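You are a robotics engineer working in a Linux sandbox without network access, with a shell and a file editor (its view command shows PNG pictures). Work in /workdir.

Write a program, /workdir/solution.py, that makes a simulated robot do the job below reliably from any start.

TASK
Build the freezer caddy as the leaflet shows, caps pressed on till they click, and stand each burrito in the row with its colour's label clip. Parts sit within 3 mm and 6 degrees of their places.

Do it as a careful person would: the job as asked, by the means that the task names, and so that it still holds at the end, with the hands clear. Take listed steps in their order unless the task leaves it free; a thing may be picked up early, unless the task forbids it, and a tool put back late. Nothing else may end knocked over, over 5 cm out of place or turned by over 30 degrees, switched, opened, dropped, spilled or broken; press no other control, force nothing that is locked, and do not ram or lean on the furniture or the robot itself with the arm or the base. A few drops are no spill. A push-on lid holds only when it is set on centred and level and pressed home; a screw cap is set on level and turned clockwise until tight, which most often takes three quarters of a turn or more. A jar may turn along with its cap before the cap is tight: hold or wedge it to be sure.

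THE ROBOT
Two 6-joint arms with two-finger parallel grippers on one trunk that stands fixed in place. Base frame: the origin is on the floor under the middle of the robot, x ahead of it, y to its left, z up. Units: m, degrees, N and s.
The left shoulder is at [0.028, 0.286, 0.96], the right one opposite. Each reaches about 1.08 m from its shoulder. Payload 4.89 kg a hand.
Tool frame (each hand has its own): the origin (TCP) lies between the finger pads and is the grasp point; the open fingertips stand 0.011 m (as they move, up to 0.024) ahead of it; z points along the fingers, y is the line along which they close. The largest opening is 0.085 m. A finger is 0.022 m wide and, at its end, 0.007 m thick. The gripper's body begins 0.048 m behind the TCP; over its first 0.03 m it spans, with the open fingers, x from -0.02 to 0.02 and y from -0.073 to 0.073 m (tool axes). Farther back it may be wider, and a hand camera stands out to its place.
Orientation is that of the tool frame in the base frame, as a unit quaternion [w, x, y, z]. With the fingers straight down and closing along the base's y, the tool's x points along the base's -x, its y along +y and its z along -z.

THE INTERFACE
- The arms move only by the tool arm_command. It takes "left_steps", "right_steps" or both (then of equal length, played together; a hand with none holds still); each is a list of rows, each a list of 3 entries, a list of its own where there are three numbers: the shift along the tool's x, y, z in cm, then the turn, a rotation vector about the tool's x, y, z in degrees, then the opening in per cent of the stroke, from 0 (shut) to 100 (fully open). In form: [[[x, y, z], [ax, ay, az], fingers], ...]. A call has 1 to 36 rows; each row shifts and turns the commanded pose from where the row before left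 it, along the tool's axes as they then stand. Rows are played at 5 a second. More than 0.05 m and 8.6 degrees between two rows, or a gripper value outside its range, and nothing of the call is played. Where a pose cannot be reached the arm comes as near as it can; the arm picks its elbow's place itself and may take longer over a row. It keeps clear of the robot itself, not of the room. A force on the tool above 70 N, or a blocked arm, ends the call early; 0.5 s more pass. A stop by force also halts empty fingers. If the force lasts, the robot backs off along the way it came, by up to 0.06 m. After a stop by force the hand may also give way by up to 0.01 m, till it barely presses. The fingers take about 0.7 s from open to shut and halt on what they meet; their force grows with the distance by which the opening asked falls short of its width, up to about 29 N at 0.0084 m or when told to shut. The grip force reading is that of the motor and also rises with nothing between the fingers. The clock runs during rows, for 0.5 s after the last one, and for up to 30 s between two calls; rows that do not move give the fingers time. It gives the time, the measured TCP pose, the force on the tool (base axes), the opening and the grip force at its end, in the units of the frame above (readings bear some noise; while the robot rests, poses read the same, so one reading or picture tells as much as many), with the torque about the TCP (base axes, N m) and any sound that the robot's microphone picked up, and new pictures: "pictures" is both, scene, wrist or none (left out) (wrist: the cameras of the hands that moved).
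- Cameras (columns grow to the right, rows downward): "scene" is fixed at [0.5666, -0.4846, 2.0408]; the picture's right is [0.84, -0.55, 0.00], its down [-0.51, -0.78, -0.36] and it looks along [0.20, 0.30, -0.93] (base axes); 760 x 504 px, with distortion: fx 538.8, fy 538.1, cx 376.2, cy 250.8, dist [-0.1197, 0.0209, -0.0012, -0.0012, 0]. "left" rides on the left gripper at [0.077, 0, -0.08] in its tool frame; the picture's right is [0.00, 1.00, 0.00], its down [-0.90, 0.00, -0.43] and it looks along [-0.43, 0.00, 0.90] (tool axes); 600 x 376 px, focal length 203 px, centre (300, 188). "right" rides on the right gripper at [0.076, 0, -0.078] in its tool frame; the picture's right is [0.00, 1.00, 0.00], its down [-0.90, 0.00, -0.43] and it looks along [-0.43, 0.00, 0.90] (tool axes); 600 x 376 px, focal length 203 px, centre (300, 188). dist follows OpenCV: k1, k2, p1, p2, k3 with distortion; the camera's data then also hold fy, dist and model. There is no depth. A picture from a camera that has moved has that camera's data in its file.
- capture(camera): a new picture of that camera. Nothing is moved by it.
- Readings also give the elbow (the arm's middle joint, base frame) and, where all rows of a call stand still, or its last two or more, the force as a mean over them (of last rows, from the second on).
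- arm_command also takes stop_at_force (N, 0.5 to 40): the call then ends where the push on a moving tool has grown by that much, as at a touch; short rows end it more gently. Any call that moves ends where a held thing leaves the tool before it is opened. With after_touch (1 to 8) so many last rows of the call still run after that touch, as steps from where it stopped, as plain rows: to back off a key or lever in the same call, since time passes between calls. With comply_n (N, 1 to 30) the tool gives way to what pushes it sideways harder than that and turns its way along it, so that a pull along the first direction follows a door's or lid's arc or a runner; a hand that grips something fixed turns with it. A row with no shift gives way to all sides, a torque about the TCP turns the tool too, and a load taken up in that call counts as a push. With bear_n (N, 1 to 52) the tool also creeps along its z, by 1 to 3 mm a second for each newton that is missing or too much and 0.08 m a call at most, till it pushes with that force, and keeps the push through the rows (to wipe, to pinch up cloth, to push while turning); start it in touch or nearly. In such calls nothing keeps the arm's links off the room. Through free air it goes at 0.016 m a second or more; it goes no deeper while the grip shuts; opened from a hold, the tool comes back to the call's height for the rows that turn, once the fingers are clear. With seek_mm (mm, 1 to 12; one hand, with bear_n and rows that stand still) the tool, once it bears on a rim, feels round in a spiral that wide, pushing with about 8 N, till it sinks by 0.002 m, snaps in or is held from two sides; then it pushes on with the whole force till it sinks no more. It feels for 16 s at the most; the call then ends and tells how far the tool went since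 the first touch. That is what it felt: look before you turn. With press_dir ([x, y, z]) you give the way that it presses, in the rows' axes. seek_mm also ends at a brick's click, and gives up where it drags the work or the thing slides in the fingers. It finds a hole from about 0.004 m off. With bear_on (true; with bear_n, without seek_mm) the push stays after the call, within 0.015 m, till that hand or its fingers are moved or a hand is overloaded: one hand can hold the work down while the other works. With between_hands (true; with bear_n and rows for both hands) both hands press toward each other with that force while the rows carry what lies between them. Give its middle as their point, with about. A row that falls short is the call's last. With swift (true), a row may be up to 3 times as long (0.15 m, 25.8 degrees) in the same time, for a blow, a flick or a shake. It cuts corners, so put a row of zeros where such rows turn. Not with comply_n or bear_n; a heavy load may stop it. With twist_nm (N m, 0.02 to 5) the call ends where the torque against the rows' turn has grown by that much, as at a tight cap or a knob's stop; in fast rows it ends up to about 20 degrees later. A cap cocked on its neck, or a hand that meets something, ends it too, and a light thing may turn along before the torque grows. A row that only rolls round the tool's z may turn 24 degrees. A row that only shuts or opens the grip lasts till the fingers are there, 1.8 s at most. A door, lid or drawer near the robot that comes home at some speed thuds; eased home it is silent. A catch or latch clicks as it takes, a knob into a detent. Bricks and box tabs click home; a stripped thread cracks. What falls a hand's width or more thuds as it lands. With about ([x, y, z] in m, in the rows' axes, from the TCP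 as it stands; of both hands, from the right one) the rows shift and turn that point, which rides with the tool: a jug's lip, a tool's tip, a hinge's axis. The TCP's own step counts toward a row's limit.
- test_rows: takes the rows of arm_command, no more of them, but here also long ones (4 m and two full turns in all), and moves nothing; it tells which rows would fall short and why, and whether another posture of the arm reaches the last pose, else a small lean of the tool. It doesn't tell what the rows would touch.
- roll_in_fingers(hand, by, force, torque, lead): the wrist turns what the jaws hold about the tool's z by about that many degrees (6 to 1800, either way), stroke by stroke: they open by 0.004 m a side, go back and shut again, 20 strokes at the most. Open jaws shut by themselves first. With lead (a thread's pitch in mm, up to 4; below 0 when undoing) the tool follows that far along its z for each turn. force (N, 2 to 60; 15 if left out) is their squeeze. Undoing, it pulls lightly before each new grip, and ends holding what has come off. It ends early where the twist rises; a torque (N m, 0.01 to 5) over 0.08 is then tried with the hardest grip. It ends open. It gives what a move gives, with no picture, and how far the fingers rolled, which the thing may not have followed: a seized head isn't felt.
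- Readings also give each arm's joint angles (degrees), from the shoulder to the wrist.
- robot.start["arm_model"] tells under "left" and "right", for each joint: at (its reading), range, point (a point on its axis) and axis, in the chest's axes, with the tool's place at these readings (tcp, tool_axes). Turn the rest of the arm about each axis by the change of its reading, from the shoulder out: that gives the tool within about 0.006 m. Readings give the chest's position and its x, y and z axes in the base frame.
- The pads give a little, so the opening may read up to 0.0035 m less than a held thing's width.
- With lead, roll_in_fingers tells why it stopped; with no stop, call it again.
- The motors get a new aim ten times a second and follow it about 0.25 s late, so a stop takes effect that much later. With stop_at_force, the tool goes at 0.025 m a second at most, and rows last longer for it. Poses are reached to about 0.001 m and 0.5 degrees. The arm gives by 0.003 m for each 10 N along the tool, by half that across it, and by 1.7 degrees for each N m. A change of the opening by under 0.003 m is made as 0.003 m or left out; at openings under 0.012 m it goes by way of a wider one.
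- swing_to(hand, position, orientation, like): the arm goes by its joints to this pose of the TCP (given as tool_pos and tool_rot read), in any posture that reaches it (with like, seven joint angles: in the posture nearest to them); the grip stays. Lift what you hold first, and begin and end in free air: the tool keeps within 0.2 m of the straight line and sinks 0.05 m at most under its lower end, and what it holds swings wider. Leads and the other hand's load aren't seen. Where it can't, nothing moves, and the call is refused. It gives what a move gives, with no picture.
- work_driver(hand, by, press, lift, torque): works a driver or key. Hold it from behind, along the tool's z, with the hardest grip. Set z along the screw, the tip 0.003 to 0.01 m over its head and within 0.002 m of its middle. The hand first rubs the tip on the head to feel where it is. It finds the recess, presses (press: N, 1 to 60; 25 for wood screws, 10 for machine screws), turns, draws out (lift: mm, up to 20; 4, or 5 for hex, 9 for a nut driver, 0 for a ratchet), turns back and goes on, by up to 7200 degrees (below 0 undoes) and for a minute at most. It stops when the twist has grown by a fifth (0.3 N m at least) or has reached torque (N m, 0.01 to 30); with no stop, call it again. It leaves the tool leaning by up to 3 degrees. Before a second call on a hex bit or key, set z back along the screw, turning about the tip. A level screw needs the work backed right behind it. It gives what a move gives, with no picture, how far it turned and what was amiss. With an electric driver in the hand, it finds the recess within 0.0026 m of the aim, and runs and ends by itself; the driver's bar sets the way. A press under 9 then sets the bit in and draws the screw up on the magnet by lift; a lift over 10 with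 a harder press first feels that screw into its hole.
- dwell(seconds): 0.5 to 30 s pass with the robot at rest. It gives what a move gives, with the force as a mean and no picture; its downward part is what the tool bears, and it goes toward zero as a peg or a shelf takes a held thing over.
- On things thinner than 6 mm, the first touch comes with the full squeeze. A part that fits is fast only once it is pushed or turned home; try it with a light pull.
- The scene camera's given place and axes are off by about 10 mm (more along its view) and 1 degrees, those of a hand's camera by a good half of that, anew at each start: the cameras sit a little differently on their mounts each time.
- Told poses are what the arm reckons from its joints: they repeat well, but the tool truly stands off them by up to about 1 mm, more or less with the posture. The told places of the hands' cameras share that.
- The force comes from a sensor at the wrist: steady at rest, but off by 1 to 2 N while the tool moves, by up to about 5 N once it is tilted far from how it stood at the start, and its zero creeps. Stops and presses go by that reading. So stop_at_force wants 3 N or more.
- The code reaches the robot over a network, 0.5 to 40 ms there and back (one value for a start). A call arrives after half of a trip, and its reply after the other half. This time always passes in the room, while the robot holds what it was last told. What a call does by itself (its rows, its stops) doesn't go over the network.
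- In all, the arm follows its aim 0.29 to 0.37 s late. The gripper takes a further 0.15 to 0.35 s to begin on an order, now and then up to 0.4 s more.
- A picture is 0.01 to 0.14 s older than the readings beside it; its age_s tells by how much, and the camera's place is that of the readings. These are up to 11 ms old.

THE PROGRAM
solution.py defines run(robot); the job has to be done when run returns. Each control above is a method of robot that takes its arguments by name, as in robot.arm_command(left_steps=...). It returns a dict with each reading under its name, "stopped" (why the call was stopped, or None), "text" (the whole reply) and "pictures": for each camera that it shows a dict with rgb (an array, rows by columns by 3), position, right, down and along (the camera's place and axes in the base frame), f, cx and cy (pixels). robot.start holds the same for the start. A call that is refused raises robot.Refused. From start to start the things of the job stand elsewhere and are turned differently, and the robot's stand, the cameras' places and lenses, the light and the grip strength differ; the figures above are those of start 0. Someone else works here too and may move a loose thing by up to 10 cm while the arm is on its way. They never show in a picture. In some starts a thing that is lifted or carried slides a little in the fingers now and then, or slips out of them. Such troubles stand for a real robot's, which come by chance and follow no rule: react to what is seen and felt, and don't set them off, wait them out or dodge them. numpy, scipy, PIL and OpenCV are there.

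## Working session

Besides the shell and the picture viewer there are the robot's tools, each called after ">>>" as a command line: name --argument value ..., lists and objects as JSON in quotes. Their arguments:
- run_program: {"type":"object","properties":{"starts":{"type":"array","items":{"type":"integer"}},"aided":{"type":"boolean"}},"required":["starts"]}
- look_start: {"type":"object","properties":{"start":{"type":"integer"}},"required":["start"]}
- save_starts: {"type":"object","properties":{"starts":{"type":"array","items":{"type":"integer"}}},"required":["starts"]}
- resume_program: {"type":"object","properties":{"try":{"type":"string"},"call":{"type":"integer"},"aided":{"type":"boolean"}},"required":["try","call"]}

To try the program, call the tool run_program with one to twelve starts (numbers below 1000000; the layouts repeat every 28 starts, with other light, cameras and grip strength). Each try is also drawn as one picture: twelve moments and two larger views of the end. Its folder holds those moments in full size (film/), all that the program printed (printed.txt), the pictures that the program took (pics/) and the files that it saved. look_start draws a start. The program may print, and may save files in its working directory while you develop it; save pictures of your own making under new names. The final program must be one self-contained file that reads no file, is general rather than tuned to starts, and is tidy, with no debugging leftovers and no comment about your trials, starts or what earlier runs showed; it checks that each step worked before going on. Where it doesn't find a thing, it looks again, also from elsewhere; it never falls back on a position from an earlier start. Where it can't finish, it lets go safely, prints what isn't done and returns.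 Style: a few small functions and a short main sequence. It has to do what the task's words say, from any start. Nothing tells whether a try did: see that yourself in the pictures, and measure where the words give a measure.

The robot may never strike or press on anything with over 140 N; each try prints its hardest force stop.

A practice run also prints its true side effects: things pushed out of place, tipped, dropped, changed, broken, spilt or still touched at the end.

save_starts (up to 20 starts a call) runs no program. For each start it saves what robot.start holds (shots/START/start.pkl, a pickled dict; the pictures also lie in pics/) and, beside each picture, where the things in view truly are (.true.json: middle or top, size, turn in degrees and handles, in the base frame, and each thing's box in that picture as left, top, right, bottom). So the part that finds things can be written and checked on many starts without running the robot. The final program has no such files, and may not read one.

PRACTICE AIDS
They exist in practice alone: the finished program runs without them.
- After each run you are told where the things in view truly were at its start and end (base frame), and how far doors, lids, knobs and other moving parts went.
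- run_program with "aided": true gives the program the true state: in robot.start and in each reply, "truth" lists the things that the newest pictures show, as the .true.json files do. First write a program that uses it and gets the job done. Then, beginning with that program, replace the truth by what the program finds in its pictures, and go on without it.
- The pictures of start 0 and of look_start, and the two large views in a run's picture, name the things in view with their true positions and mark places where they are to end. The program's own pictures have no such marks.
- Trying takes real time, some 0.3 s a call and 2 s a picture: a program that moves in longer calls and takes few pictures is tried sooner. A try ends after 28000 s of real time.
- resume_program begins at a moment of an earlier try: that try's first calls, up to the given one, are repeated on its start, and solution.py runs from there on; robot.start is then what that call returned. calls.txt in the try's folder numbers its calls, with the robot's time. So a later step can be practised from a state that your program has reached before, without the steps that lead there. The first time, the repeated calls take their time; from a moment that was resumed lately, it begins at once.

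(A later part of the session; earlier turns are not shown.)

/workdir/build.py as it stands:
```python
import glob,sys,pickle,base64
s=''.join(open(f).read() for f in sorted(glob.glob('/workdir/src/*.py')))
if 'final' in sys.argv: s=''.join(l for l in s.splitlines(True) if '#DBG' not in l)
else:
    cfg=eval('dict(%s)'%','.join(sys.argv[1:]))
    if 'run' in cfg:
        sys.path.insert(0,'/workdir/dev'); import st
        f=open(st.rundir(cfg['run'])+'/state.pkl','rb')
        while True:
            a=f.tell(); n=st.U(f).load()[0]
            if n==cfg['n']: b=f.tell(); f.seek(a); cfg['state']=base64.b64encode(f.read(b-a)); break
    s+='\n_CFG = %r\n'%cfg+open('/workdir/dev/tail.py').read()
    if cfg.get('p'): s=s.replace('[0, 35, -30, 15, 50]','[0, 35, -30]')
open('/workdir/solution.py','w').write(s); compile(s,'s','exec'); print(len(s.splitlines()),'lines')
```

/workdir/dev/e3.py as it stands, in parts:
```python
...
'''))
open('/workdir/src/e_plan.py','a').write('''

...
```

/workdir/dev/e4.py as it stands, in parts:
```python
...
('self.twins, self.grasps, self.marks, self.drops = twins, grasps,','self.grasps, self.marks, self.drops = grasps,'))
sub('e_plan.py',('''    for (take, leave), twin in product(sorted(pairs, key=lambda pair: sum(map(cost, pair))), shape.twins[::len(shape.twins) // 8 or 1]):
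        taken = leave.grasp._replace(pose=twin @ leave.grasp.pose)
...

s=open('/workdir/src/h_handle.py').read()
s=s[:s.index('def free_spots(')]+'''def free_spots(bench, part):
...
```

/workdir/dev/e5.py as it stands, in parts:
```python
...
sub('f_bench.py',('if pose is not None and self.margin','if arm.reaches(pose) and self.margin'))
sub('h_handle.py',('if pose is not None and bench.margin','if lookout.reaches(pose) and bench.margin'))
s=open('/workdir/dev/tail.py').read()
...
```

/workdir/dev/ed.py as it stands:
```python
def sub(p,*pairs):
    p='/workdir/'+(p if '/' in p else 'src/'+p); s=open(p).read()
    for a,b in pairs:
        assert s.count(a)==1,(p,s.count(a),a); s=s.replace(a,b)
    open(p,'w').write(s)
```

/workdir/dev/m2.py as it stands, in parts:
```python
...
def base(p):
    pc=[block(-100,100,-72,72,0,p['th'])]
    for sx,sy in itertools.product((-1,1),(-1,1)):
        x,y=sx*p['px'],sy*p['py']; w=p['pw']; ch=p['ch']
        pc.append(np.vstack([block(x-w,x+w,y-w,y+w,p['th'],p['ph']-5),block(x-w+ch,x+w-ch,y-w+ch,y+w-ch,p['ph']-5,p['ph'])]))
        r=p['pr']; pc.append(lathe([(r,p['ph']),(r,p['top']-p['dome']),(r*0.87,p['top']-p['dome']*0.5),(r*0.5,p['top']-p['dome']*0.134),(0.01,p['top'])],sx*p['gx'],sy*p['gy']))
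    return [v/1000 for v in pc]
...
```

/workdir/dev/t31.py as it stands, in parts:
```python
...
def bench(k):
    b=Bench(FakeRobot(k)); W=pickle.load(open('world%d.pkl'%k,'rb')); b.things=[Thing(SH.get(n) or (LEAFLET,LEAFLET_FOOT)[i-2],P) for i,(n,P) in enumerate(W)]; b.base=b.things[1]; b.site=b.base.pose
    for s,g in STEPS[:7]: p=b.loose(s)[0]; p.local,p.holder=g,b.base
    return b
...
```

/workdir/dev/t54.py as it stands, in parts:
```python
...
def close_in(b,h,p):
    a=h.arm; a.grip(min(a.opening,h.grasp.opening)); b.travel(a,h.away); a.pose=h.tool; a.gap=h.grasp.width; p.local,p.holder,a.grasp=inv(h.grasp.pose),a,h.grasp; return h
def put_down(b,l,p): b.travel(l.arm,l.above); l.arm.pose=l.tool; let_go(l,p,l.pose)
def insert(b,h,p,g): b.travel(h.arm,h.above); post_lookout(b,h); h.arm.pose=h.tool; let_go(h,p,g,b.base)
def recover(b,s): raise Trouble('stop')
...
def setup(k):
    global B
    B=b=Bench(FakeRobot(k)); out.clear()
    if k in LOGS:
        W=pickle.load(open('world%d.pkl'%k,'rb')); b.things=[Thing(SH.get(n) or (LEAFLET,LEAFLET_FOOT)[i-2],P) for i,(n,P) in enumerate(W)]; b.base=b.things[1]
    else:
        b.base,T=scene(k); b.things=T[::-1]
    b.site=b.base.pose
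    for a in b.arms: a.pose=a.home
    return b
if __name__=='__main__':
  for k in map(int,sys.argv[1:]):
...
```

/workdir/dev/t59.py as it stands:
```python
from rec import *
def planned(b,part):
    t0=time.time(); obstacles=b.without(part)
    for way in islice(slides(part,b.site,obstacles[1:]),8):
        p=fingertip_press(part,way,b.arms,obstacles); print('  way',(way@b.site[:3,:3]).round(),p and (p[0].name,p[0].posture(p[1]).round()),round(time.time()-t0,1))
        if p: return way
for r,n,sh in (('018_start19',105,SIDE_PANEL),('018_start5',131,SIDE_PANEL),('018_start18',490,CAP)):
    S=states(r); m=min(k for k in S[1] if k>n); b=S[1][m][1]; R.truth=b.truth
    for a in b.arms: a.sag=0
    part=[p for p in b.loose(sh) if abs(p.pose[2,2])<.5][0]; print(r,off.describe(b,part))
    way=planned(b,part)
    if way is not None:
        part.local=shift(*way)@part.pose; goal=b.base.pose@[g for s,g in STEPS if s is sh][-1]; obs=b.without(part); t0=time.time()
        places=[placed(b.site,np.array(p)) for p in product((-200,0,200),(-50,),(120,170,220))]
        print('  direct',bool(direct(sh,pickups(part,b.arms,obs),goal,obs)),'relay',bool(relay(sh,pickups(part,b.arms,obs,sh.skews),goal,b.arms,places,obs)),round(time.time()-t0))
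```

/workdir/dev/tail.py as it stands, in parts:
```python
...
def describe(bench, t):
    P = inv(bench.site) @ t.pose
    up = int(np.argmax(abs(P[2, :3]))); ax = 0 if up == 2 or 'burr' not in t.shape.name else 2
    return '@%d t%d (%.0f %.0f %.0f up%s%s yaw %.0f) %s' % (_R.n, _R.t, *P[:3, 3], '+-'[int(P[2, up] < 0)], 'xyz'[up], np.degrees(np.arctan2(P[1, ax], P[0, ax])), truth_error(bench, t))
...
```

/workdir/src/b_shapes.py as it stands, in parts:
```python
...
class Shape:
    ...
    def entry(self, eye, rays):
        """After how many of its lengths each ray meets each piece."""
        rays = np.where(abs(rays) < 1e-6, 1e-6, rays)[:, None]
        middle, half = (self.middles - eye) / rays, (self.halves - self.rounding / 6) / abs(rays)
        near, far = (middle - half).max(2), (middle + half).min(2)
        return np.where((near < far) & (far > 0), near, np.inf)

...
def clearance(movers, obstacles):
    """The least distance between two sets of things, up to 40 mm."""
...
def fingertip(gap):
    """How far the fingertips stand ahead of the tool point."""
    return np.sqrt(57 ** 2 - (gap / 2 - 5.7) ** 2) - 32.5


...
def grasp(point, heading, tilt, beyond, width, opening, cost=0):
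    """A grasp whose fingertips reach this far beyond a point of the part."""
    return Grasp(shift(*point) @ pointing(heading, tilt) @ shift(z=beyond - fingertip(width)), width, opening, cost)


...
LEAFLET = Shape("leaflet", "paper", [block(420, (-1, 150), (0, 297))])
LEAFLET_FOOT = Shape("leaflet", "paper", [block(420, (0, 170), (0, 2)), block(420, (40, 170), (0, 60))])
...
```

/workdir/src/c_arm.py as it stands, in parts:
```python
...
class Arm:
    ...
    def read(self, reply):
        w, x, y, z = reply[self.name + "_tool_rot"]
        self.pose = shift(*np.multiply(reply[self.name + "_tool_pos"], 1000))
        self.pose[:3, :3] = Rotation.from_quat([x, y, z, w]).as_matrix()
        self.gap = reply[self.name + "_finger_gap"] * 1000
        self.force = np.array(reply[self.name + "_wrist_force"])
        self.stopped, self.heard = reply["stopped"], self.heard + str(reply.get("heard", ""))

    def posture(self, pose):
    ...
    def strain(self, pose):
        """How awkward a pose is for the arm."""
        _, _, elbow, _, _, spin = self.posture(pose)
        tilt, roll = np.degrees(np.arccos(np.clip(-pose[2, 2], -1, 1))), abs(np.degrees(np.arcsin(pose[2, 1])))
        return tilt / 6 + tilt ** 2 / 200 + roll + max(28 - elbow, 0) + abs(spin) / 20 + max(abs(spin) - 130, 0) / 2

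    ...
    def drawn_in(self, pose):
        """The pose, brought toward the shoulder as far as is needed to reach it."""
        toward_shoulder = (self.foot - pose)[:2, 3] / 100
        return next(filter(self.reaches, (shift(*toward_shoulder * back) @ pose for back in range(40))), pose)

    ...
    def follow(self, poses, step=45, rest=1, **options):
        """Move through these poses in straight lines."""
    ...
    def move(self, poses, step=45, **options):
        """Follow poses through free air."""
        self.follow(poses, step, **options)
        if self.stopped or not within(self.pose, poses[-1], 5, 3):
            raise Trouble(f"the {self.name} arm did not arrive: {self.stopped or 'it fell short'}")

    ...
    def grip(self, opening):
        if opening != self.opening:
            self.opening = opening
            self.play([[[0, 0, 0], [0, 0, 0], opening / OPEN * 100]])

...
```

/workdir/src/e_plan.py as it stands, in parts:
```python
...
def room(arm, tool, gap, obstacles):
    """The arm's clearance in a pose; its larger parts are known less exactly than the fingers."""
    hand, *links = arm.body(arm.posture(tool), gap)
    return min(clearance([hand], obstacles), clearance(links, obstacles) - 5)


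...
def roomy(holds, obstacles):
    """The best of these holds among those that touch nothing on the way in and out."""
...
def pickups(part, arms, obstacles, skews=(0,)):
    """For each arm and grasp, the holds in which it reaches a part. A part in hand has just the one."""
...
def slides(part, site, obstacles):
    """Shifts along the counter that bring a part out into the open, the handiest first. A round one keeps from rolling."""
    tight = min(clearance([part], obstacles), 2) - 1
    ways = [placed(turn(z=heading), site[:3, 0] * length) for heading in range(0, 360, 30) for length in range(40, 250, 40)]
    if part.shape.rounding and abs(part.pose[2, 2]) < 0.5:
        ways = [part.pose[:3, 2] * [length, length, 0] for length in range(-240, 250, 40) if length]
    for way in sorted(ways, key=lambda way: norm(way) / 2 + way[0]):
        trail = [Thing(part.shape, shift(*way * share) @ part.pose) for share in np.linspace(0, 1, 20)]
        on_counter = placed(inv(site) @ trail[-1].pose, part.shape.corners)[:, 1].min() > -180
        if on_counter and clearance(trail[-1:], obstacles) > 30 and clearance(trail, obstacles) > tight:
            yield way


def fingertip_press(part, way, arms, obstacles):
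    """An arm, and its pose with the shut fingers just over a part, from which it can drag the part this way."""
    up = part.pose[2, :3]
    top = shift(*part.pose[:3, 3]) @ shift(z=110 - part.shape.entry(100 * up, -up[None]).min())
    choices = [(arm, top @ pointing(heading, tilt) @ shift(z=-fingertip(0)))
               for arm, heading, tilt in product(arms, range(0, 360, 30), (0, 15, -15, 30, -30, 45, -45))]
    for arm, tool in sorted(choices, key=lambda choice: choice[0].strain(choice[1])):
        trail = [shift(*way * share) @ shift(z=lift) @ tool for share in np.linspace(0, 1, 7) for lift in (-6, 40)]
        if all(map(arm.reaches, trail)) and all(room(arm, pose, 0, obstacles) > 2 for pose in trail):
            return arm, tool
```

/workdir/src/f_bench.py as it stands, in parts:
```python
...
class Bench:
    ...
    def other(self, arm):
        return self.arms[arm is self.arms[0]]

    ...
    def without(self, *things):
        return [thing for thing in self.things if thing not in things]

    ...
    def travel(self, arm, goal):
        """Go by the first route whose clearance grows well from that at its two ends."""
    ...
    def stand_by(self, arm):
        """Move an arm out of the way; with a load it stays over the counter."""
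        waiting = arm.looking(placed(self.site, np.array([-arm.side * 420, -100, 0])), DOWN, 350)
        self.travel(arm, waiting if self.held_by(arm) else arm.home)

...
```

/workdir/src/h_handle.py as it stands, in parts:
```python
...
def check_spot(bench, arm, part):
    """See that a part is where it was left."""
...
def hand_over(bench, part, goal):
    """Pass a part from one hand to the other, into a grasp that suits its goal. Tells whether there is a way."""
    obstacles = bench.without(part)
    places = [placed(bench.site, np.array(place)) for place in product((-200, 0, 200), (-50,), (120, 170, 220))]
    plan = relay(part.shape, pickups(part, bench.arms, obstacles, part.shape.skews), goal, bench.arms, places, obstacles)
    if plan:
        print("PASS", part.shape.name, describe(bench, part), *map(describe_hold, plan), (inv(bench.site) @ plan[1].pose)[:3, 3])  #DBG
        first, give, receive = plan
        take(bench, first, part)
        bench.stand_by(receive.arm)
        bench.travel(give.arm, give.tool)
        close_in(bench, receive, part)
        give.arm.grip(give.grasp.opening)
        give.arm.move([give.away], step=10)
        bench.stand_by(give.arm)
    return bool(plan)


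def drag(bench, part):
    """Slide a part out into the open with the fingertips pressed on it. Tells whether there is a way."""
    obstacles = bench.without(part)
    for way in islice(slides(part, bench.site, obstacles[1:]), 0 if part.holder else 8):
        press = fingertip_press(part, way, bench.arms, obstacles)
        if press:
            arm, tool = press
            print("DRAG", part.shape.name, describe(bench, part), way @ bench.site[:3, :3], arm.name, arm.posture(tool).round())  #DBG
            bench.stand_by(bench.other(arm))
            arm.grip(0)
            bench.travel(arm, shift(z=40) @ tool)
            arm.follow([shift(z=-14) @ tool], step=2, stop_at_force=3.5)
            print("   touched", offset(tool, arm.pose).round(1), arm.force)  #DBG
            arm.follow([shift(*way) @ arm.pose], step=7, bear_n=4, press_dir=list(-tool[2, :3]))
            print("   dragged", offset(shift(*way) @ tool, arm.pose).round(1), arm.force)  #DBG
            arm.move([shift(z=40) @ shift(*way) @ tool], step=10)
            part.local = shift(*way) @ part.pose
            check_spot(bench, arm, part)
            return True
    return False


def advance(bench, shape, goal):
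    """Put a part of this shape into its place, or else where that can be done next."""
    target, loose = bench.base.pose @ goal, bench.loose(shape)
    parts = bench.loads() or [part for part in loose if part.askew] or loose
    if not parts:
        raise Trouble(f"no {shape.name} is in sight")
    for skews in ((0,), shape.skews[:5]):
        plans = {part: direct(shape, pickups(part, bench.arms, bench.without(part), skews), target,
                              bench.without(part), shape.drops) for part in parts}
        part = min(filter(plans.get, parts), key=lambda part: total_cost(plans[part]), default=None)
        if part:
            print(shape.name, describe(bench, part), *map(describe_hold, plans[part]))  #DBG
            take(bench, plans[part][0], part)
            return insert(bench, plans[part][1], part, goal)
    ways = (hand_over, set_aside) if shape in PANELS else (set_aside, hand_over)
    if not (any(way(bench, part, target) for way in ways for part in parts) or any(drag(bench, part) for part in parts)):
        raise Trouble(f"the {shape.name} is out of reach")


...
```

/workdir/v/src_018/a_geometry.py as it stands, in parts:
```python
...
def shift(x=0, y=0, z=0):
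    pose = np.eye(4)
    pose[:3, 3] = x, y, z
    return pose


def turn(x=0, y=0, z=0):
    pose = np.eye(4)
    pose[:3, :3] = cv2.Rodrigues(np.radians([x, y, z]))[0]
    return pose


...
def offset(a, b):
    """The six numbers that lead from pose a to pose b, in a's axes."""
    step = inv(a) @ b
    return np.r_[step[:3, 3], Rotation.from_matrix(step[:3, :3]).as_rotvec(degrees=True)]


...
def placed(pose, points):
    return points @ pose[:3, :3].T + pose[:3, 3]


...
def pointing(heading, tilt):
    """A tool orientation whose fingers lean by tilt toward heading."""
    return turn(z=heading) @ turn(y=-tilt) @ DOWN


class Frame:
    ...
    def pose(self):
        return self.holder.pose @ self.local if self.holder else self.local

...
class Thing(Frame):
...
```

```bash
cd /workdir/dev && python - <<'E'
from ed import sub
sub('e_plan.py',
 ('''    ways = [placed(turn(z=heading), site[:3, 0] * length) for heading in range(0, 360, 30) for length in range(40, 250, 40)]
''','''    ways = [site[:3, :2] @ way for way in product(range(-280, 281, 40), range(-120, 121, 20))]
'''),
 ('''    for way in sorted(ways, key=lambda way: norm(way) / 2 + way[0]):
        trail = [Thing(part.shape, shift(*way * share) @ part.pose) for share in np.linspace(0, 1, 20)]
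        on_counter = placed(inv(site) @ trail[-1].pose, part.shape.corners)[:, 1].min() > -180
        if on_counter and clearance(trail[-1:], obstacles) > 30 and clearance(trail, obstacles) > tight:
            yield way
''','''
    def moved(way):
        return Thing(part.shape, shift(*way) @ part.pose)

    for way in sorted(ways, key=lambda way: (norm(way) + way[0]) / 10 - clearance([moved(way)], obstacles)):
        on_counter = placed(inv(site) @ moved(way).pose, part.shape.corners)[:, 1].min() > -180
        if on_counter and way.any() and clearance([moved(way * share) for share in np.linspace(0, 1, 20)], obstacles) > tight:
            yield way
'''))
sub('h_handle.py',
 ('''0 if part.holder else 8):
        press = fingertip_press(part, way, bench.arms, obstacles)
''','''0 if part.holder else 20):
        takes = pickups(Thing(part.shape, shift(*way) @ part.pose), bench.arms, obstacles)
        press = any(roomy(holds, obstacles) for _, holds in takes) and fingertip_press(part, way, bench.arms, obstacles)
'''))
sub('dev/t59.py',(''',8):
        p=''',''',20):
        takes = pickups(Thing(part.shape, shift(*way) @ part.pose), b.arms, obstacles)
        p=any(roomy(holds, obstacles) for _, holds in takes) and '''))
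sub('dev/t54.py',('p.local,p.holder,a.grasp=inv(h.grasp.pose),a,h.grasp;','p.local,p.holder,a.grasp,a.sag=inv(h.grasp.pose),a,h.grasp,p.shape.sag;'),
 ('def put_down(b,l,p): b.travel(l.arm,l.above)','def put_down(b,l,p): b.travel(l.arm,l.arm.drawn_in(shift(z=l.arm.sag)@l.above))'),
 ('def insert(b,h,p,g): b.travel(h.arm,h.above)','def insert(b,h,p,g): b.travel(h.arm,h.arm.drawn_in(shift(z=h.arm.sag)@h.above))'),
 ('''    b.site=b.base.pose
''','''    b.site=b.base.pose
    for t in b.things:
        if t.shape.name=='leaflet' and t.shape is not LEAFLET_FOOT: t.shape=LEAFLET
'''))
E
OMP_NUM_THREADS=1 python t59.py; nproc; (for k in 0 2 7 15 17 18 19 22 23 24 27 11; do echo $k; done | OMP_NUM_THREADS=1 xargs -P 6 -n 1 python t54.py) 2>&1 | cut -c1-200
```

```text
018_start19 @0 t0 (-178 78 8 up-y yaw -4) TRUE[ 0.4 -0.2 -0. ] tilt 90
  way [-160.   60.    0.] ('left', array([-1., 50., 45., -0.,  0.,  1.])) 0.2
  direct False relay True 2
018_start5 @0 t0 (-33 150 2 up+y yaw 1) TRUE[-0.4 -0.7  0. ] tilt 90
  way [ -0. -20.   0.] False 0.2
  way [-40. -20.   0.] False 0.3
  way [ 40. -20.   0.] False 0.4
  way [-80. -20.   0.] False 0.5
  way [-40. -40.   0.] None 0.7
  way [ -0. -40.   0.] False 0.8
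  way [-80. -40.   0.] None 1.0
  way [-120.  -20.    0.] False 1.1
  way [-120.  -40.    0.] None 1.3
  way [ 40. -40.   0.] False 1.4
  way [ 80. -20.   0.] False 1.4
  way [ 80. -40.   0.] False 1.5
  way [ -40. -120.    0.] None 1.7
  way [ -40. -100.    0.] False 1.9
  way [-40. -80.   0.] None 2.1
  way [-160.  -60.    0.] None 2.3
  way [  0. -60.   0.] False 2.4
  way [-40. -60.   0.] None 2.6
  way [ -0. -80.   0.] False 2.7
  way [   0. -100.    0.] False 2.9
018_start18 @0 t0 (-64 -92 12 up+y yaw -48) 
  way [-60. -53.   0.] ('right', array([ 23.,  38.,  69., -15.,   2.,   7.])) 0.1
  direct True relay False 1
2
2 150 long divider (225 30 ) [L c40 t35 r0 e26 s131 o21] [L c37 t35 r0 e78 s117 o21]
    ROUTE green burrito [[457.0, -122.0, 37.0], [-56.0, 22.0, 203.0]] zmax 261.0 ymin -122.0
    green burrito (395 104 lying) [R c114 t53 r-0 e28 s136 o85] [R c32 t37 r0 e55 s-31 o52]
0 154 ROUTE green burrito [[353.0, -46.0, 39.0], [-56.0, 21.0, 202.0]] zmax 251.0 ymin -46.0
    green burrito (423 145 lying) [R c146 t54 r-15 e26 s134 o85] [R c31 t37 r0 e65 s50 o52]
7 155 long divider (225 30 ) [L c40 t35 r0 e26 s131 o21] [L c37 t35 r0 e78 s117 o21]
    ROUTE green burrito [[437.0, -127.0, 37.0], [-56.0, 22.0, 203.0]] zmax 249.0 ymin -127.0
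18 168 PASS long divider (224 21 ) [R c48 t45 r0 e21 s102 o27] [R c276 t39 r-0 e29 s-96 o27] [L c277 t41 r-0 e97 s-77 o21] [-200.  -50.  120.]
    ROUTE long divider [[241.0, 19.0, 92.0], [-219.0, -49.0, 141.0]] zmax 213.0 ymin -56.0
    MOVE green clip (279 -186 lying) to (80 -120 lying) [R c21 t0 r0 e76 s120 o54] [R c15 t0 r0 e65 s8 o54] [L c48 t45 r-0 e61 s-129 o54] [L c48 t45 r0 e54 s37 o54]
    green clip (80 -120 lying) [L c48 t45 r-0 e61 s-129 o54] [L c48 t45 r0 e54 s37 o54]
    ROUTE green burrito [[346.0, -64.0, 39.0], [-56.0, 21.0, 202.0]] zmax 251.0 ymin -64.0
17 176 green clip (232 -175 lying) [L c52 t45 r-0 e69 s-140 o54] [L c48 t45 r0 e80 s31 o54]
    ROUTE green burrito [[438.0, -127.0, 36.0], [-55.0, 23.0, 204.0]] zmax 260.0 ymin -127.0
    green burrito (370 77 lying) [R c53 t47 r15 e30 s-63 o52] [R c38 t45 r0 e75 s24 o52]
15 190 MOVE red clip (77 -111 lying) to (80 -120 lying) [L c17 t0 r-0 e30 s46 o54] [L c20 t0 r-0 e32 s-101 o54] [L c47 t45 r-0 e33 s-88 o54] [L c43 t45 r0 e73 s43 o54]
    ROUTE red clip [[77.0, -111.0, 41.0], [80.0, -120.0, 50.0]] zmax 125.0 ymin -124.0
    red clip (80 -120 lying) [L c47 t45 r-0 e33 s-88 o54] [L c43 t45 r0 e73 s43 o54]
    ROUTE green burrito [[446.0, -127.0, 38.0], [-56.0, 22.0, 203.0]] zmax 250.0 ymin -127.0
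22 154 long divider (225 30 ) [L c41 t35 r0 e25 s131 o21] [L c37 t35 r0 e78 s116 o21]
    red clip (162 77 lying) [R c57 t35 r-0 e62 s-164 o54] [R c53 t55 r0 e95 s-4 o54]
    ROUTE green burrito [[438.0, -125.0, 37.0], [-56.0, 22.0, 203.0]] zmax 249.0 ymin -125.0
    green burrito (402 168 lying) [R c80 t47 r-15 e28 s136 o62] [R c38 t45 r0 e71 s27 o52]
19 160 long divider (225 30 ) [L c43 t45 r0 e31 s130 o21] [L c51 t45 r0 e77 s112 o21]
    ROUTE green burrito [[450.0, -119.0, 39.0], [-56.0, 21.0, 202.0]] zmax 251.0 ymin -119.0
    green burrito (412 84 lying) [R c56 t47 r-15 e32 s120 o52] [R c38 t45 r0 e59 s25 o52]
24 148 long divider (225 30 ) [L c40 t35 r0 e26 s131 o21] [L c37 t35 r0 e78 s117 o21]
    ROUTE green burrito [[437.0, -127.0, 37.0], [-56.0, 22.0, 203.0]] zmax 249.0 ymin -127.0
    green burrito (341 135 lying) [R c80 t47 r-15 e24 s117 o62] [R c38 t45 r0 e71 s27 o52]
11 128 ROUTE green burrito [[353.0, -119.0, 38.0], [-56.0, 21.0, 202.0]] zmax 250.0 ymin -119.0
    green burrito (394 184 lying) [R c60 t47 r15 e20 s-33 o52] [R c47 t45 r0 e53 s-107 o52]
23 167 long divider (227 31 ) [L c40 t35 r0 e25 s131 o21] [L c37 t35 r0 e78 s116 o21]
    MOVE red clip (103 -156 lying) to (80 -120 lying) [L c17 t0 r-0 e50 s31 o54] [L c20 t0 r-0 e49 s-105 o54] [L c47 t45 r-0 e55 s-93 o54] [L c43 t45 r0 e84 s38 o54]
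    red clip (80 -120 lying) [L c47 t45 r-0 e55 s-93 o54] [L c43 t45 r0 e84 s38 o54]
    MOVE green clip (328 112 ) to (320 80 ) [R c11 t30 r0 e39 s29 o22] [R c12 t30 r0 e32 s-48 o22] [R c23 t20 r0 e29 s47 o54] [R c25 t20 r0 e31 s-5 o54]
    ROUTE green burrito [[466.0, -128.0, 38.0], [-56.0, 22.0, 203.0]] zmax 250.0 ymin -128.0
27 158 long divider (225 30 ) [L c40 t35 r0 e26 s131 o21] [L c37 t35 r0 e78 s117 o21]
    ROUTE green burrito [[446.0, -132.0, 37.0], [-56.0, 22.0, 203.0]] zmax 249.0 ymin -132.0
    MOVE green burrito (404 168 lying) to (400 120 lying) [R c119 t47 r-15 e21 s61 o82] [R c27 t45 r0 e45 s50 o52] [R c39 t60 r-0 e52 s-137 o52] [R c21 t30 r0 e40 s-49 o52]
```

```bash
cd /workdir/dev && python - <<'E'
from ed import sub
s=open('/workdir/src/e_plan.py').read()
s=s[:s.index('def fingertip_press')]+'''def presses(part, arms, obstacles):
    """Arms, and their poses with the shut fingertips just over a part, that leave room all round; the easiest first."""
    up = part.pose[2, :3]
    top = shift(*part.pose[:3, 3]) @ shift(z=106 - part.shape.entry(100 * up, -up[None]).min())
    tools = [top @ pointing(heading, tilt) @ turn(z=spin) @ shift(z=-fingertip(0))
             for heading, tilt, spin in product(range(-90, 91, 30), (0, 15, 30, 45), range(0, 360, 45))]
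    return sorted(((arm, tool) for arm, tool in product(arms, tools) if passes(arm, [tool], obstacles)),
                  key=lambda press: press[0].strain(press[1]))


def passes(arm, tools, obstacles):
    """Whether an arm with shut fingers can come down to all these poses."""
    tools = [shift(z=lift) @ tool for tool, lift in product(tools, (0, 40))]
    return all(map(arm.reaches, tools)) and all(room(arm, tool, 0, obstacles) > 3 for tool in tools)


def haul(part, site, arms, obstacles):
    """An arm, its pose and a shift with which it can drag a part to where that can be grasped."""
    choices = presses(part, arms, obstacles)[:60]
    for way in islice(slides(part, site, obstacles[1:]), 30):
        takes = pickups(Thing(part.shape, shift(*way) @ part.pose), arms, obstacles)
        for arm, tool in choices * any(roomy(holds, obstacles) for _, holds in takes):
            if passes(arm, [shift(*way * share) @ tool for share in np.linspace(1, 0.1, 8)], obstacles):
                return arm, tool, way
'''
open('/workdir/src/e_plan.py','w').write(s)
s=open('/workdir/src/h_handle.py').read()
a=s.index('    obstacles = bench.without(part)\n    for way in islice(slides'); b=s.index('def advance')
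s=s[:a]+'''    plan = not part.holder and haul(part, bench.site, bench.arms, bench.without(part))
    if plan:
        arm, tool, way = plan
        print("DRAG", part.shape.name, describe(bench, part), way @ bench.site[:3, :3], arm.name, arm.posture(tool).round())  #DBG
        bench.stand_by(bench.other(arm))
        arm.grip(0)
        bench.travel(arm, shift(z=40) @ tool)
        arm.follow([shift(z=-10) @ tool], step=2, stop_at_force=3.5)
        print("   touched", offset(tool, arm.pose).round(1), arm.force)  #DBG
        arm.follow([shift(*way) @ arm.pose], step=7, bear_n=4, press_dir=list(-tool[2, :3]))
        print("   dragged", offset(shift(*way) @ tool, arm.pose).round(1), arm.force)  #DBG
        arm.move([shift(z=40) @ shift(*way) @ tool], step=10)
        part.local = shift(*way) @ part.pose
        check_spot(bench, arm, part)
    return bool(plan)


'''+s[b:]
open('/workdir/src/h_handle.py','w').write(s)
s=open('t59.py').read()
s=s[:s.index('def planned')]+'''def planned(b,part):
    t0=time.time(); obstacles=b.without(part); print('  presses',len(presses(part,b.arms,obstacles)))
    p=haul(part,b.site,b.arms,obstacles); print('  way',p and ((p[2]@b.site[:3,:3]).round(),p[0].name,p[0].posture(p[1]).round()),round(time.time()-t0,1))
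    return p and p[2]
'''+s[s.index('for r,n,sh'):]
open('t59.py','w').write(s)
E
OMP_NUM_THREADS=1 python t59.py
```

```text
018_start19 @0 t0 (-178 78 8 up-y yaw -4) TRUE[ 0.4 -0.2 -0. ] tilt 90
  presses 117
  way (array([-160.,   60.,    0.]), 'left', array([-1., 50., 46., -0.,  0.,  1.])) 1.0
  direct False relay True 2
018_start5 @0 t0 (-33 150 2 up+y yaw 1) TRUE[-0.4 -0.7  0. ] tilt 90
  presses 5
  way (array([-40., -40.,   0.]), 'left', array([ -9.,  59.,  40., -20., -23.,  43.])) 1.0
  direct False relay True 3
018_start18 @0 t0 (-64 -92 12 up+y yaw -48) 
  presses 165
  way (array([-60., -53.,   0.]), 'right', array([ 23.,  38.,  70., -15.,   2.,   7.])) 1.7
  direct True relay False 1
```

```bash
cd /workdir && python build.py p=0.35 && python -m pyflakes solution.py 2>&1 | head
```

```text
1514 lines
python3.13: No module named pyflakes
```

>>> run_program --starts '[19,5,18,11,0,7]' --aided true

```text
start 19: the program ran to its end; ended at 4190 s after 1250 calls; force stops 0; side effects: none; picture: runs/019_start19/film.png
truly, at the start (base frame, m): caddy base middle [0.846, 0.08, 0.951], turned -72.0 degrees; side panel middle [0.758, 0.288, 0.948], turned -72.0 degrees; end panel middle [0.663, 0.258, 0.948], turned -72.0 degrees; short divider middle [0.848, -0.155, 0.948], turned -72.0 degrees; side panel middle [0.806, 0.304, 0.948], turned -72.0 degrees; end panel middle [0.71, 0.273, 0.948], turned -72.0 degrees; short divider middle [0.896, -0.14, 0.948], turned -72.0 degrees; long divider middle [0.943, -0.125, 0.948], turned -72.0 degrees; label clip middle [0.728, -0.089, 0.927], turned 6.0 degrees; frozen burrito middle [0.613, 0.401, 0.931], turned 8.0 degrees; frozen burrito middle [0.681, 0.442, 0.931], turned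 19.0 degrees; frozen burrito middle [0.767, 0.479, 0.931], turned 32.0 degrees; label clip middle [0.703, -0.03, 0.927], turned 176.0 degrees; frozen burrito middle [0.857, -0.344, 0.931], turned 14.0 degrees; frozen burrito middle [0.923, -0.31, 0.931], turned -161.0 degrees; frozen burrito middle [1.051, -0.287, 0.931], turned -149.0 degrees
truly, at the end (base frame, m): caddy base middle [0.821, 0.076, 0.951], turned -87.0 degrees; side panel middle [0.877, 0.079, 0.952], turned -87.0 degrees; end panel middle [0.816, 0.16, 0.952], turned 3.0 degrees; short divider middle [0.819, 0.104, 0.952], turned 3.0 degrees; side panel middle [0.765, 0.072, 0.952], turned 93.0 degrees; end panel middle [0.826, -0.008, 0.952], turned 4.0 degrees; short divider middle [0.823, 0.048, 0.952], turned -177.0 degrees; long divider middle [0.821, 0.076, 0.952], turned -87.0 degrees; label clip middle [0.764, 0.073, 0.983], turned -87.0 degrees; frozen burrito middle [0.613, 0.401, 0.931], turned 8.0 degrees; frozen burrito middle [0.681, 0.442, 0.931], turned 19.0 degrees; frozen burrito middle [0.767, 0.479, 0.931], turned 32.0 degrees; label clip middle [0.849, 0.076, 0.927], turned -14.0 degrees; frozen burrito middle [0.857, -0.344, 0.931], turned 14.0 degrees; frozen burrito middle [0.923, -0.31, 0.931], turned -161.0 degrees; frozen burrito middle [1.051, -0.287, 0.931], turned -149.0 degrees
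                                                                                                                                                                                                                                                                                                                                                                                                                                                                                                                                                                                                                                                                                                                                                                                                                                                                                                                                                                                                .
.                                                                                                                                                                                                                                                                                                                                                                                                                                                                                                                                                                                                                                                                                                                                                                                                                                                                                                                                                                                                                                                                                                                                                                                                                                                                                                                                                                                                                                                                                             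                                                               .
END calls 1250 time 4190.2 cpu 681

start 5: the program ran to its end; ended at 3000 s after 953 calls; force stops 0; side effects: none; picture: runs/019_start5/film.png
truly, at the start (base frame, m): caddy base middle [0.81, -0.026, 0.951], turned -72.0 degrees; side panel middle [0.723, 0.182, 0.948], turned -72.0 degrees; end panel middle [0.627, 0.152, 0.948], turned -72.0 degrees; short divider middle [0.813, -0.261, 0.948], turned -72.0 degrees; side panel middle [0.77, 0.198, 0.948], turned -72.0 degrees; end panel middle [0.675, 0.167, 0.948], turned -72.0 degrees; short divider middle [0.86, -0.246, 0.948], turned -72.0 degrees; long divider middle [0.908, -0.231, 0.948], turned -72.0 degrees; label clip middle [0.721, -0.305, 0.927], turned 128.0 degrees; frozen burrito middle [0.573, 0.313, 0.931], turned 14.0 degrees; frozen burrito middle [0.646, 0.336, 0.931], turned 19.0 degrees; frozen burrito middle [0.829, 0.293, 0.931], turned 58.0 degrees; label clip middle [0.883, -0.516, 0.927], turned 168.0 degrees; frozen burrito middle [0.815, -0.439, 0.931], turned 13.0 degrees; frozen burrito middle [0.887, -0.416, 0.931], turned -161.0 degrees; frozen burrito middle [0.973, -0.374, 0.931], turned 165.0 degrees
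truly, at the end (base frame, m): caddy base middle [0.81, -0.026, 0.951], turned -73.0 degrees; side panel middle [0.863, -0.009, 0.952], turned -73.0 degrees; end panel middle [0.834, -0.106, 0.952], turned -163.0 degrees; short divider middle [0.801, 0.001, 0.952], turned 17.0 degrees; side panel middle [0.756, -0.043, 0.952], turned -73.0 degrees; end panel middle [0.784, 0.054, 0.952], turned 17.0 degrees; short divider middle [0.818, -0.053, 0.952], turned 17.0 degrees; long divider middle [0.809, -0.026, 0.952], turned -73.0 degrees; label clip middle [0.755, -0.043, 0.983], turned -73.0 degrees; frozen burrito middle [0.8, -0.09, 0.977], turned 17.0 degrees; frozen burrito middle [0.783, -0.034, 0.977], turned -27.0 degrees; frozen burrito middle [0.766, 0.018, 0.977], turned -72.0 degrees; label clip middle [0.903, -0.468, 0.915], turned -71.0 degrees; frozen burrito middle [0.821, 0.037, 0.977], turned 33.0 degrees; frozen burrito middle [0.836, -0.017, 0.977], turned 62.0 degrees; frozen burrito middle [0.852, -0.071, 0.977], turned 62.0 degrees
                                                                                                                                                                                                                                                                                                                                                                                                                                                                                                                                                                                                                                                                                                                                                                                                                                                                                                                                                                                                 .
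.                                                                                                                                                                                                                                                                                                                                                                                                                                                                                                                                                                                                                                                                                                                                                                                                                                                                                                                                                                                                                                                                                                                                                                                                                                                                                                                                                                                                                                                                                                                                                            .
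END calls 953 time 2999.9 cpu 389

start 18: the program ran to its end; ended at 1819 s after 531 calls; force stops 0; side effects: none; picture: runs/019_start18/film.png
truly, at the start (base frame, m): caddy base middle [0.843, 0.005, 0.951], turned -69.0 degrees; side panel middle [0.758, 0.218, 0.948], turned -72.0 degrees; end panel middle [0.663, 0.187, 0.948], turned -72.0 degrees; short divider middle [0.848, -0.226, 0.948], turned -72.0 degrees; side panel middle [0.806, 0.233, 0.948], turned -72.0 degrees; end panel middle [0.71, 0.203, 0.948], turned -72.0 degrees; short divider middle [0.896, -0.211, 0.948], turned -72.0 degrees; long divider middle [0.943, -0.195, 0.948], turned -72.0 degrees; label clip middle [0.714, -0.147, 0.927], turned -82.0 degrees; frozen burrito middle [0.62, 0.326, 0.931], turned 15.0 degrees; frozen burrito middle [0.681, 0.372, 0.931], turned 19.0 degrees; frozen burrito middle [0.891, 0.366, 0.931], turned -7.0 degrees; label clip middle [0.771, -0.323, 0.915], turned -152.0 degrees; frozen burrito middle [0.859, -0.423, 0.931], turned 12.0 degrees; frozen burrito middle [0.923, -0.38, 0.931], turned -161.0 degrees; frozen burrito middle [1.039, -0.314, 0.931], turned -147.0 degrees
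truly, at the end (base frame, m): caddy base middle [0.842, 0.005, 0.951], turned -69.0 degrees; side panel middle [0.79, -0.015, 0.952], turned -69.0 degrees; end panel middle [0.872, -0.073, 0.952], turned -159.0 degrees; short divider middle [0.9, -0.112, 0.961], turned -117.0 degrees; side panel middle [0.806, 0.233, 0.948], turned -72.0 degrees; end panel middle [0.811, 0.084, 0.952], turned 21.0 degrees; short divider middle [0.832, 0.032, 0.952], turned 21.0 degrees; long divider middle [0.944, -0.195, 0.948], turned -72.0 degrees; label clip middle [0.714, -0.147, 0.927], turned -82.0 degrees; frozen burrito middle [0.62, 0.326, 0.931], turned 15.0 degrees; frozen burrito middle [0.681, 0.372, 0.931], turned 19.0 degrees; frozen burrito middle [0.891, 0.366, 0.931], turned -7.0 degrees; label clip middle [0.771, -0.323, 0.915], turned -152.0 degrees; frozen burrito middle [0.859, -0.423, 0.931], turned 12.0 degrees; frozen burrito middle [0.923, -0.38, 0.931], turned -161.0 degrees; frozen burrito middle [1.039, -0.314, 0.931], turned -147.0 degrees
                                                                                                                                                                                                                                                                                                                                                                                                                                                                                                                                                                                                                                                                                                                                                                                                                                                                                                                                                                                                 .
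.                                                                                                                                                                                                                                                                                                                                                                                                                                                                                                                                                                                                                                                                                                                                                                                                                                                                                                                                                                                                                                                                                                                                                                                                                                                                                                                                                                                                                                                                                                                                                            .
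END calls 531 time 1819.1 cpu 256

start 11: the program ran to its end; ended at 2480 s after 810 calls; force stops 0; side effects: none; picture: runs/019_start11/film.png
truly, at the start (base frame, m): caddy base middle [0.846, -0.061, 0.951], turned -72.0 degrees; side panel middle [0.758, 0.147, 0.948], turned -72.0 degrees; end panel middle [0.663, 0.116, 0.948], turned -72.0 degrees; short divider middle [0.848, -0.297, 0.948], turned -72.0 degrees; side panel middle [0.806, 0.162, 0.948], turned -72.0 degrees; end panel middle [0.71, 0.132, 0.948], turned -72.0 degrees; short divider middle [0.896, -0.282, 0.948], turned -72.0 degrees; long divider middle [0.943, -0.266, 0.948], turned -72.0 degrees; label clip middle [0.712, -0.226, 0.927], turned -52.0 degrees; frozen burrito middle [0.609, 0.278, 0.931], turned 14.0 degrees; frozen burrito middle [0.869, 0.299, 0.931], turned 57.0 degrees; frozen burrito middle [0.739, 0.357, 0.931], turned 27.0 degrees; label clip middle [0.802, -0.215, 0.927], turned 172.0 degrees; frozen burrito middle [0.85, -0.475, 0.931], turned 13.0 degrees; frozen burrito middle [0.935, -0.461, 0.931], turned -158.0 degrees; frozen burrito middle [1.141, -0.379, 0.931], turned -125.0 degrees
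truly, at the end (base frame, m): caddy base middle [0.846, -0.061, 0.951], turned -72.0 degrees; side panel middle [0.899, -0.044, 0.952], turned -72.0 degrees; end panel middle [0.819, 0.019, 0.952], turned -162.0 degrees; short divider middle [0.836, -0.034, 0.952], turned 18.0 degrees; side panel middle [0.792, -0.078, 0.952], turned 108.0 degrees; end panel middle [0.872, -0.141, 0.952], turned -162.0 degrees; short divider middle [0.842, -0.088, 0.959], turned -7.0 degrees; long divider middle [0.838, 0.092, 0.973], turned 134.0 degrees; label clip middle [0.712, -0.226, 0.927], turned -52.0 degrees; frozen burrito middle [0.609, 0.278, 0.931], turned 14.0 degrees; frozen burrito middle [0.869, 0.299, 0.931], turned 57.0 degrees; frozen burrito middle [0.739, 0.357, 0.931], turned 27.0 degrees; label clip middle [0.802, -0.215, 0.927], turned 172.0 degrees; frozen burrito middle [0.85, -0.475, 0.931], turned 13.0 degrees; frozen burrito middle [0.935, -0.461, 0.931], turned -158.0 degrees; frozen burrito middle [1.141, -0.379, 0.931], turned -125.0 degrees
                                                                                                                                                                                                                                                                                                                                                                                                                                                                                                                                                                                                                                                                                                                                                                                                                                                                                                                                                                                                 .
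.                                                                                                                                                                                                                                                                                                                                                                                                                                                                                                                                                                                                                                                                                                                                                                                                                                                                                                                                                                                                                                                                                                                                                                                                                                                                                                                                                                                                                                                                                                                                                            .
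END calls 810 time 2479.8 cpu 366

start 0: the program ran to its end; ended at 2679 s after 986 calls; force stops 0; side effects: none; picture: runs/019_start0/film.png
truly, at the start (base frame, m): caddy base middle [0.81, -0.026, 0.951], turned -72.0 degrees; side panel middle [0.723, 0.182, 0.948], turned -72.0 degrees; end panel middle [0.627, 0.152, 0.948], turned -72.0 degrees; short divider middle [0.82, -0.267, 0.948], turned -66.0 degrees; side panel middle [0.77, 0.198, 0.948], turned -72.0 degrees; end panel middle [0.675, 0.167, 0.948], turned -72.0 degrees; short divider middle [0.865, -0.246, 0.948], turned -66.0 degrees; long divider middle [0.911, -0.225, 0.948], turned -66.0 degrees; label clip middle [0.723, -0.158, 0.927], turned 28.0 degrees; frozen burrito middle [0.58, 0.289, 0.931], turned 14.0 degrees; frozen burrito middle [0.646, 0.336, 0.931], turned 19.0 degrees; frozen burrito middle [0.74, 0.394, 0.931], turned 41.0 degrees; label clip middle [0.723, -0.326, 0.927], turned -66.0 degrees; frozen burrito middle [0.82, -0.444, 0.931], turned 19.0 degrees; frozen burrito middle [0.887, -0.416, 0.931], turned -161.0 degrees; frozen burrito middle [1.077, -0.383, 0.931], turned 177.0 degrees
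truly, at the end (base frame, m): caddy base middle [0.809, -0.026, 0.951], turned -72.0 degrees; side panel middle [0.863, -0.008, 0.952], turned -72.0 degrees; end panel middle [0.835, -0.106, 0.952], turned -162.0 degrees; short divider middle [0.801, 0.001, 0.952], turned 18.0 degrees; side panel middle [0.756, -0.043, 0.952], turned -72.0 degrees; end panel middle [0.784, 0.054, 0.952], turned 18.0 degrees; short divider middle [0.818, -0.052, 0.952], turned 18.0 degrees; long divider middle [0.809, -0.026, 0.952], turned 108.0 degrees; label clip middle [0.756, -0.043, 0.983], turned 108.0 degrees; frozen burrito middle [0.765, 0.018, 0.977], turned -24.0 degrees; frozen burrito middle [0.786, -0.036, 0.977], turned -27.0 degrees; frozen burrito middle [0.798, -0.09, 0.977], turned 19.0 degrees; label clip middle [0.861, -0.002, 0.983], turned -72.0 degrees; frozen burrito middle [0.836, -0.014, 0.977], turned 67.0 degrees; frozen burrito middle [0.82, 0.037, 0.977], turned 33.0 degrees; frozen burrito middle [0.853, -0.072, 0.977], turned -24.0 degrees
                                                                                                                                                                                                                                                                                                                                                                                                                                                                                                                                                                                                                                                                                                                                                                                                                                                                                                                                                                                                 .
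.                                                                                                                                                                                                                                                                                                                                                                                                                                                                                                                                                                                                                                                                                                                                                                                                                                                                                                                                                                                                                                                                                                                                                                                                                                                                                                                                                                                                                                                                                                                                                            .
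END calls 986 time 2679.2 cpu 387

start 7: the program ran to its end; ended at 1972 s after 590 calls; force stops 0; side effects: caddy cap3 on the floor; picture: runs/019_start7/film.png
truly, at the start (base frame, m): caddy base middle [0.81, 0.045, 0.951], turned -72.0 degrees; side panel middle [0.723, 0.253, 0.948], turned -72.0 degrees; end panel middle [0.627, 0.223, 0.948], turned -72.0 degrees; short divider middle [0.813, -0.191, 0.948], turned -72.0 degrees; side panel middle [0.77, 0.268, 0.948], turned -72.0 degrees; end panel middle [0.675, 0.238, 0.948], turned -72.0 degrees; short divider middle [0.86, -0.175, 0.948], turned -72.0 degrees; long divider middle [0.908, -0.16, 0.948], turned -72.0 degrees; label clip middle [0.696, -0.136, 0.927], turned -24.0 degrees; frozen burrito middle [0.573, 0.384, 0.931], turned 14.0 degrees; frozen burrito middle [0.646, 0.407, 0.931], turned 19.0 degrees; frozen burrito middle [0.82, 0.449, 0.931], turned 8.0 degrees; label clip middle [0.746, -0.292, 0.927], turned -98.0 degrees; frozen burrito middle [0.815, -0.368, 0.931], turned 13.0 degrees; frozen burrito middle [0.887, -0.345, 0.931], turned -161.0 degrees; frozen burrito middle [1.028, -0.296, 0.931], turned -133.0 degrees
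truly, at the end (base frame, m): caddy base middle [0.81, 0.046, 0.951], turned -72.0 degrees; side panel middle [0.863, 0.063, 0.952], turned -72.0 degrees; end panel middle [0.835, -0.034, 0.952], turned -162.0 degrees; short divider middle [0.802, 0.073, 0.952], turned 18.0 degrees; side panel middle [0.756, 0.029, 0.952], turned -72.0 degrees; end panel middle [0.784, 0.125, 0.952], turned 18.0 degrees; short divider middle [0.818, 0.019, 0.952], turned 18.0 degrees; long divider middle [0.824, -0.093, 0.912], turned 18.0 degrees; label clip middle [0.696, -0.136, 0.927], turned -24.0 degrees; frozen burrito middle [0.573, 0.384, 0.931], turned 14.0 degrees; frozen burrito middle [0.646, 0.407, 0.931], turned 19.0 degrees; frozen burrito middle [0.82, 0.449, 0.931], turned 8.0 degrees; label clip middle [0.746, -0.292, 0.927], turned -98.0 degrees; frozen burrito middle [0.815, -0.368, 0.931], turned 13.0 degrees; frozen burrito middle [0.887, -0.345, 0.931], turned -161.0 degrees; frozen burrito middle [1.028, -0.296, 0.931], turned -133.0 degrees
                                                                                                                                                                                                                                                                                                                                                                                                                                                                                                                                                                                                                                                                                                                                                                                                                                                                                                                                                                                                 .
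.                                                                                                                                                                                                                                                                                                                                                                                                                                                                                                                                                                                                                                                                                                                                                                                                                                                                                                                                                                                                                                                                                                                                                                                                                                                                                                                                                                                                                                                                                                                                                            .
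END calls 590 time 1972.2 cpu 316
```

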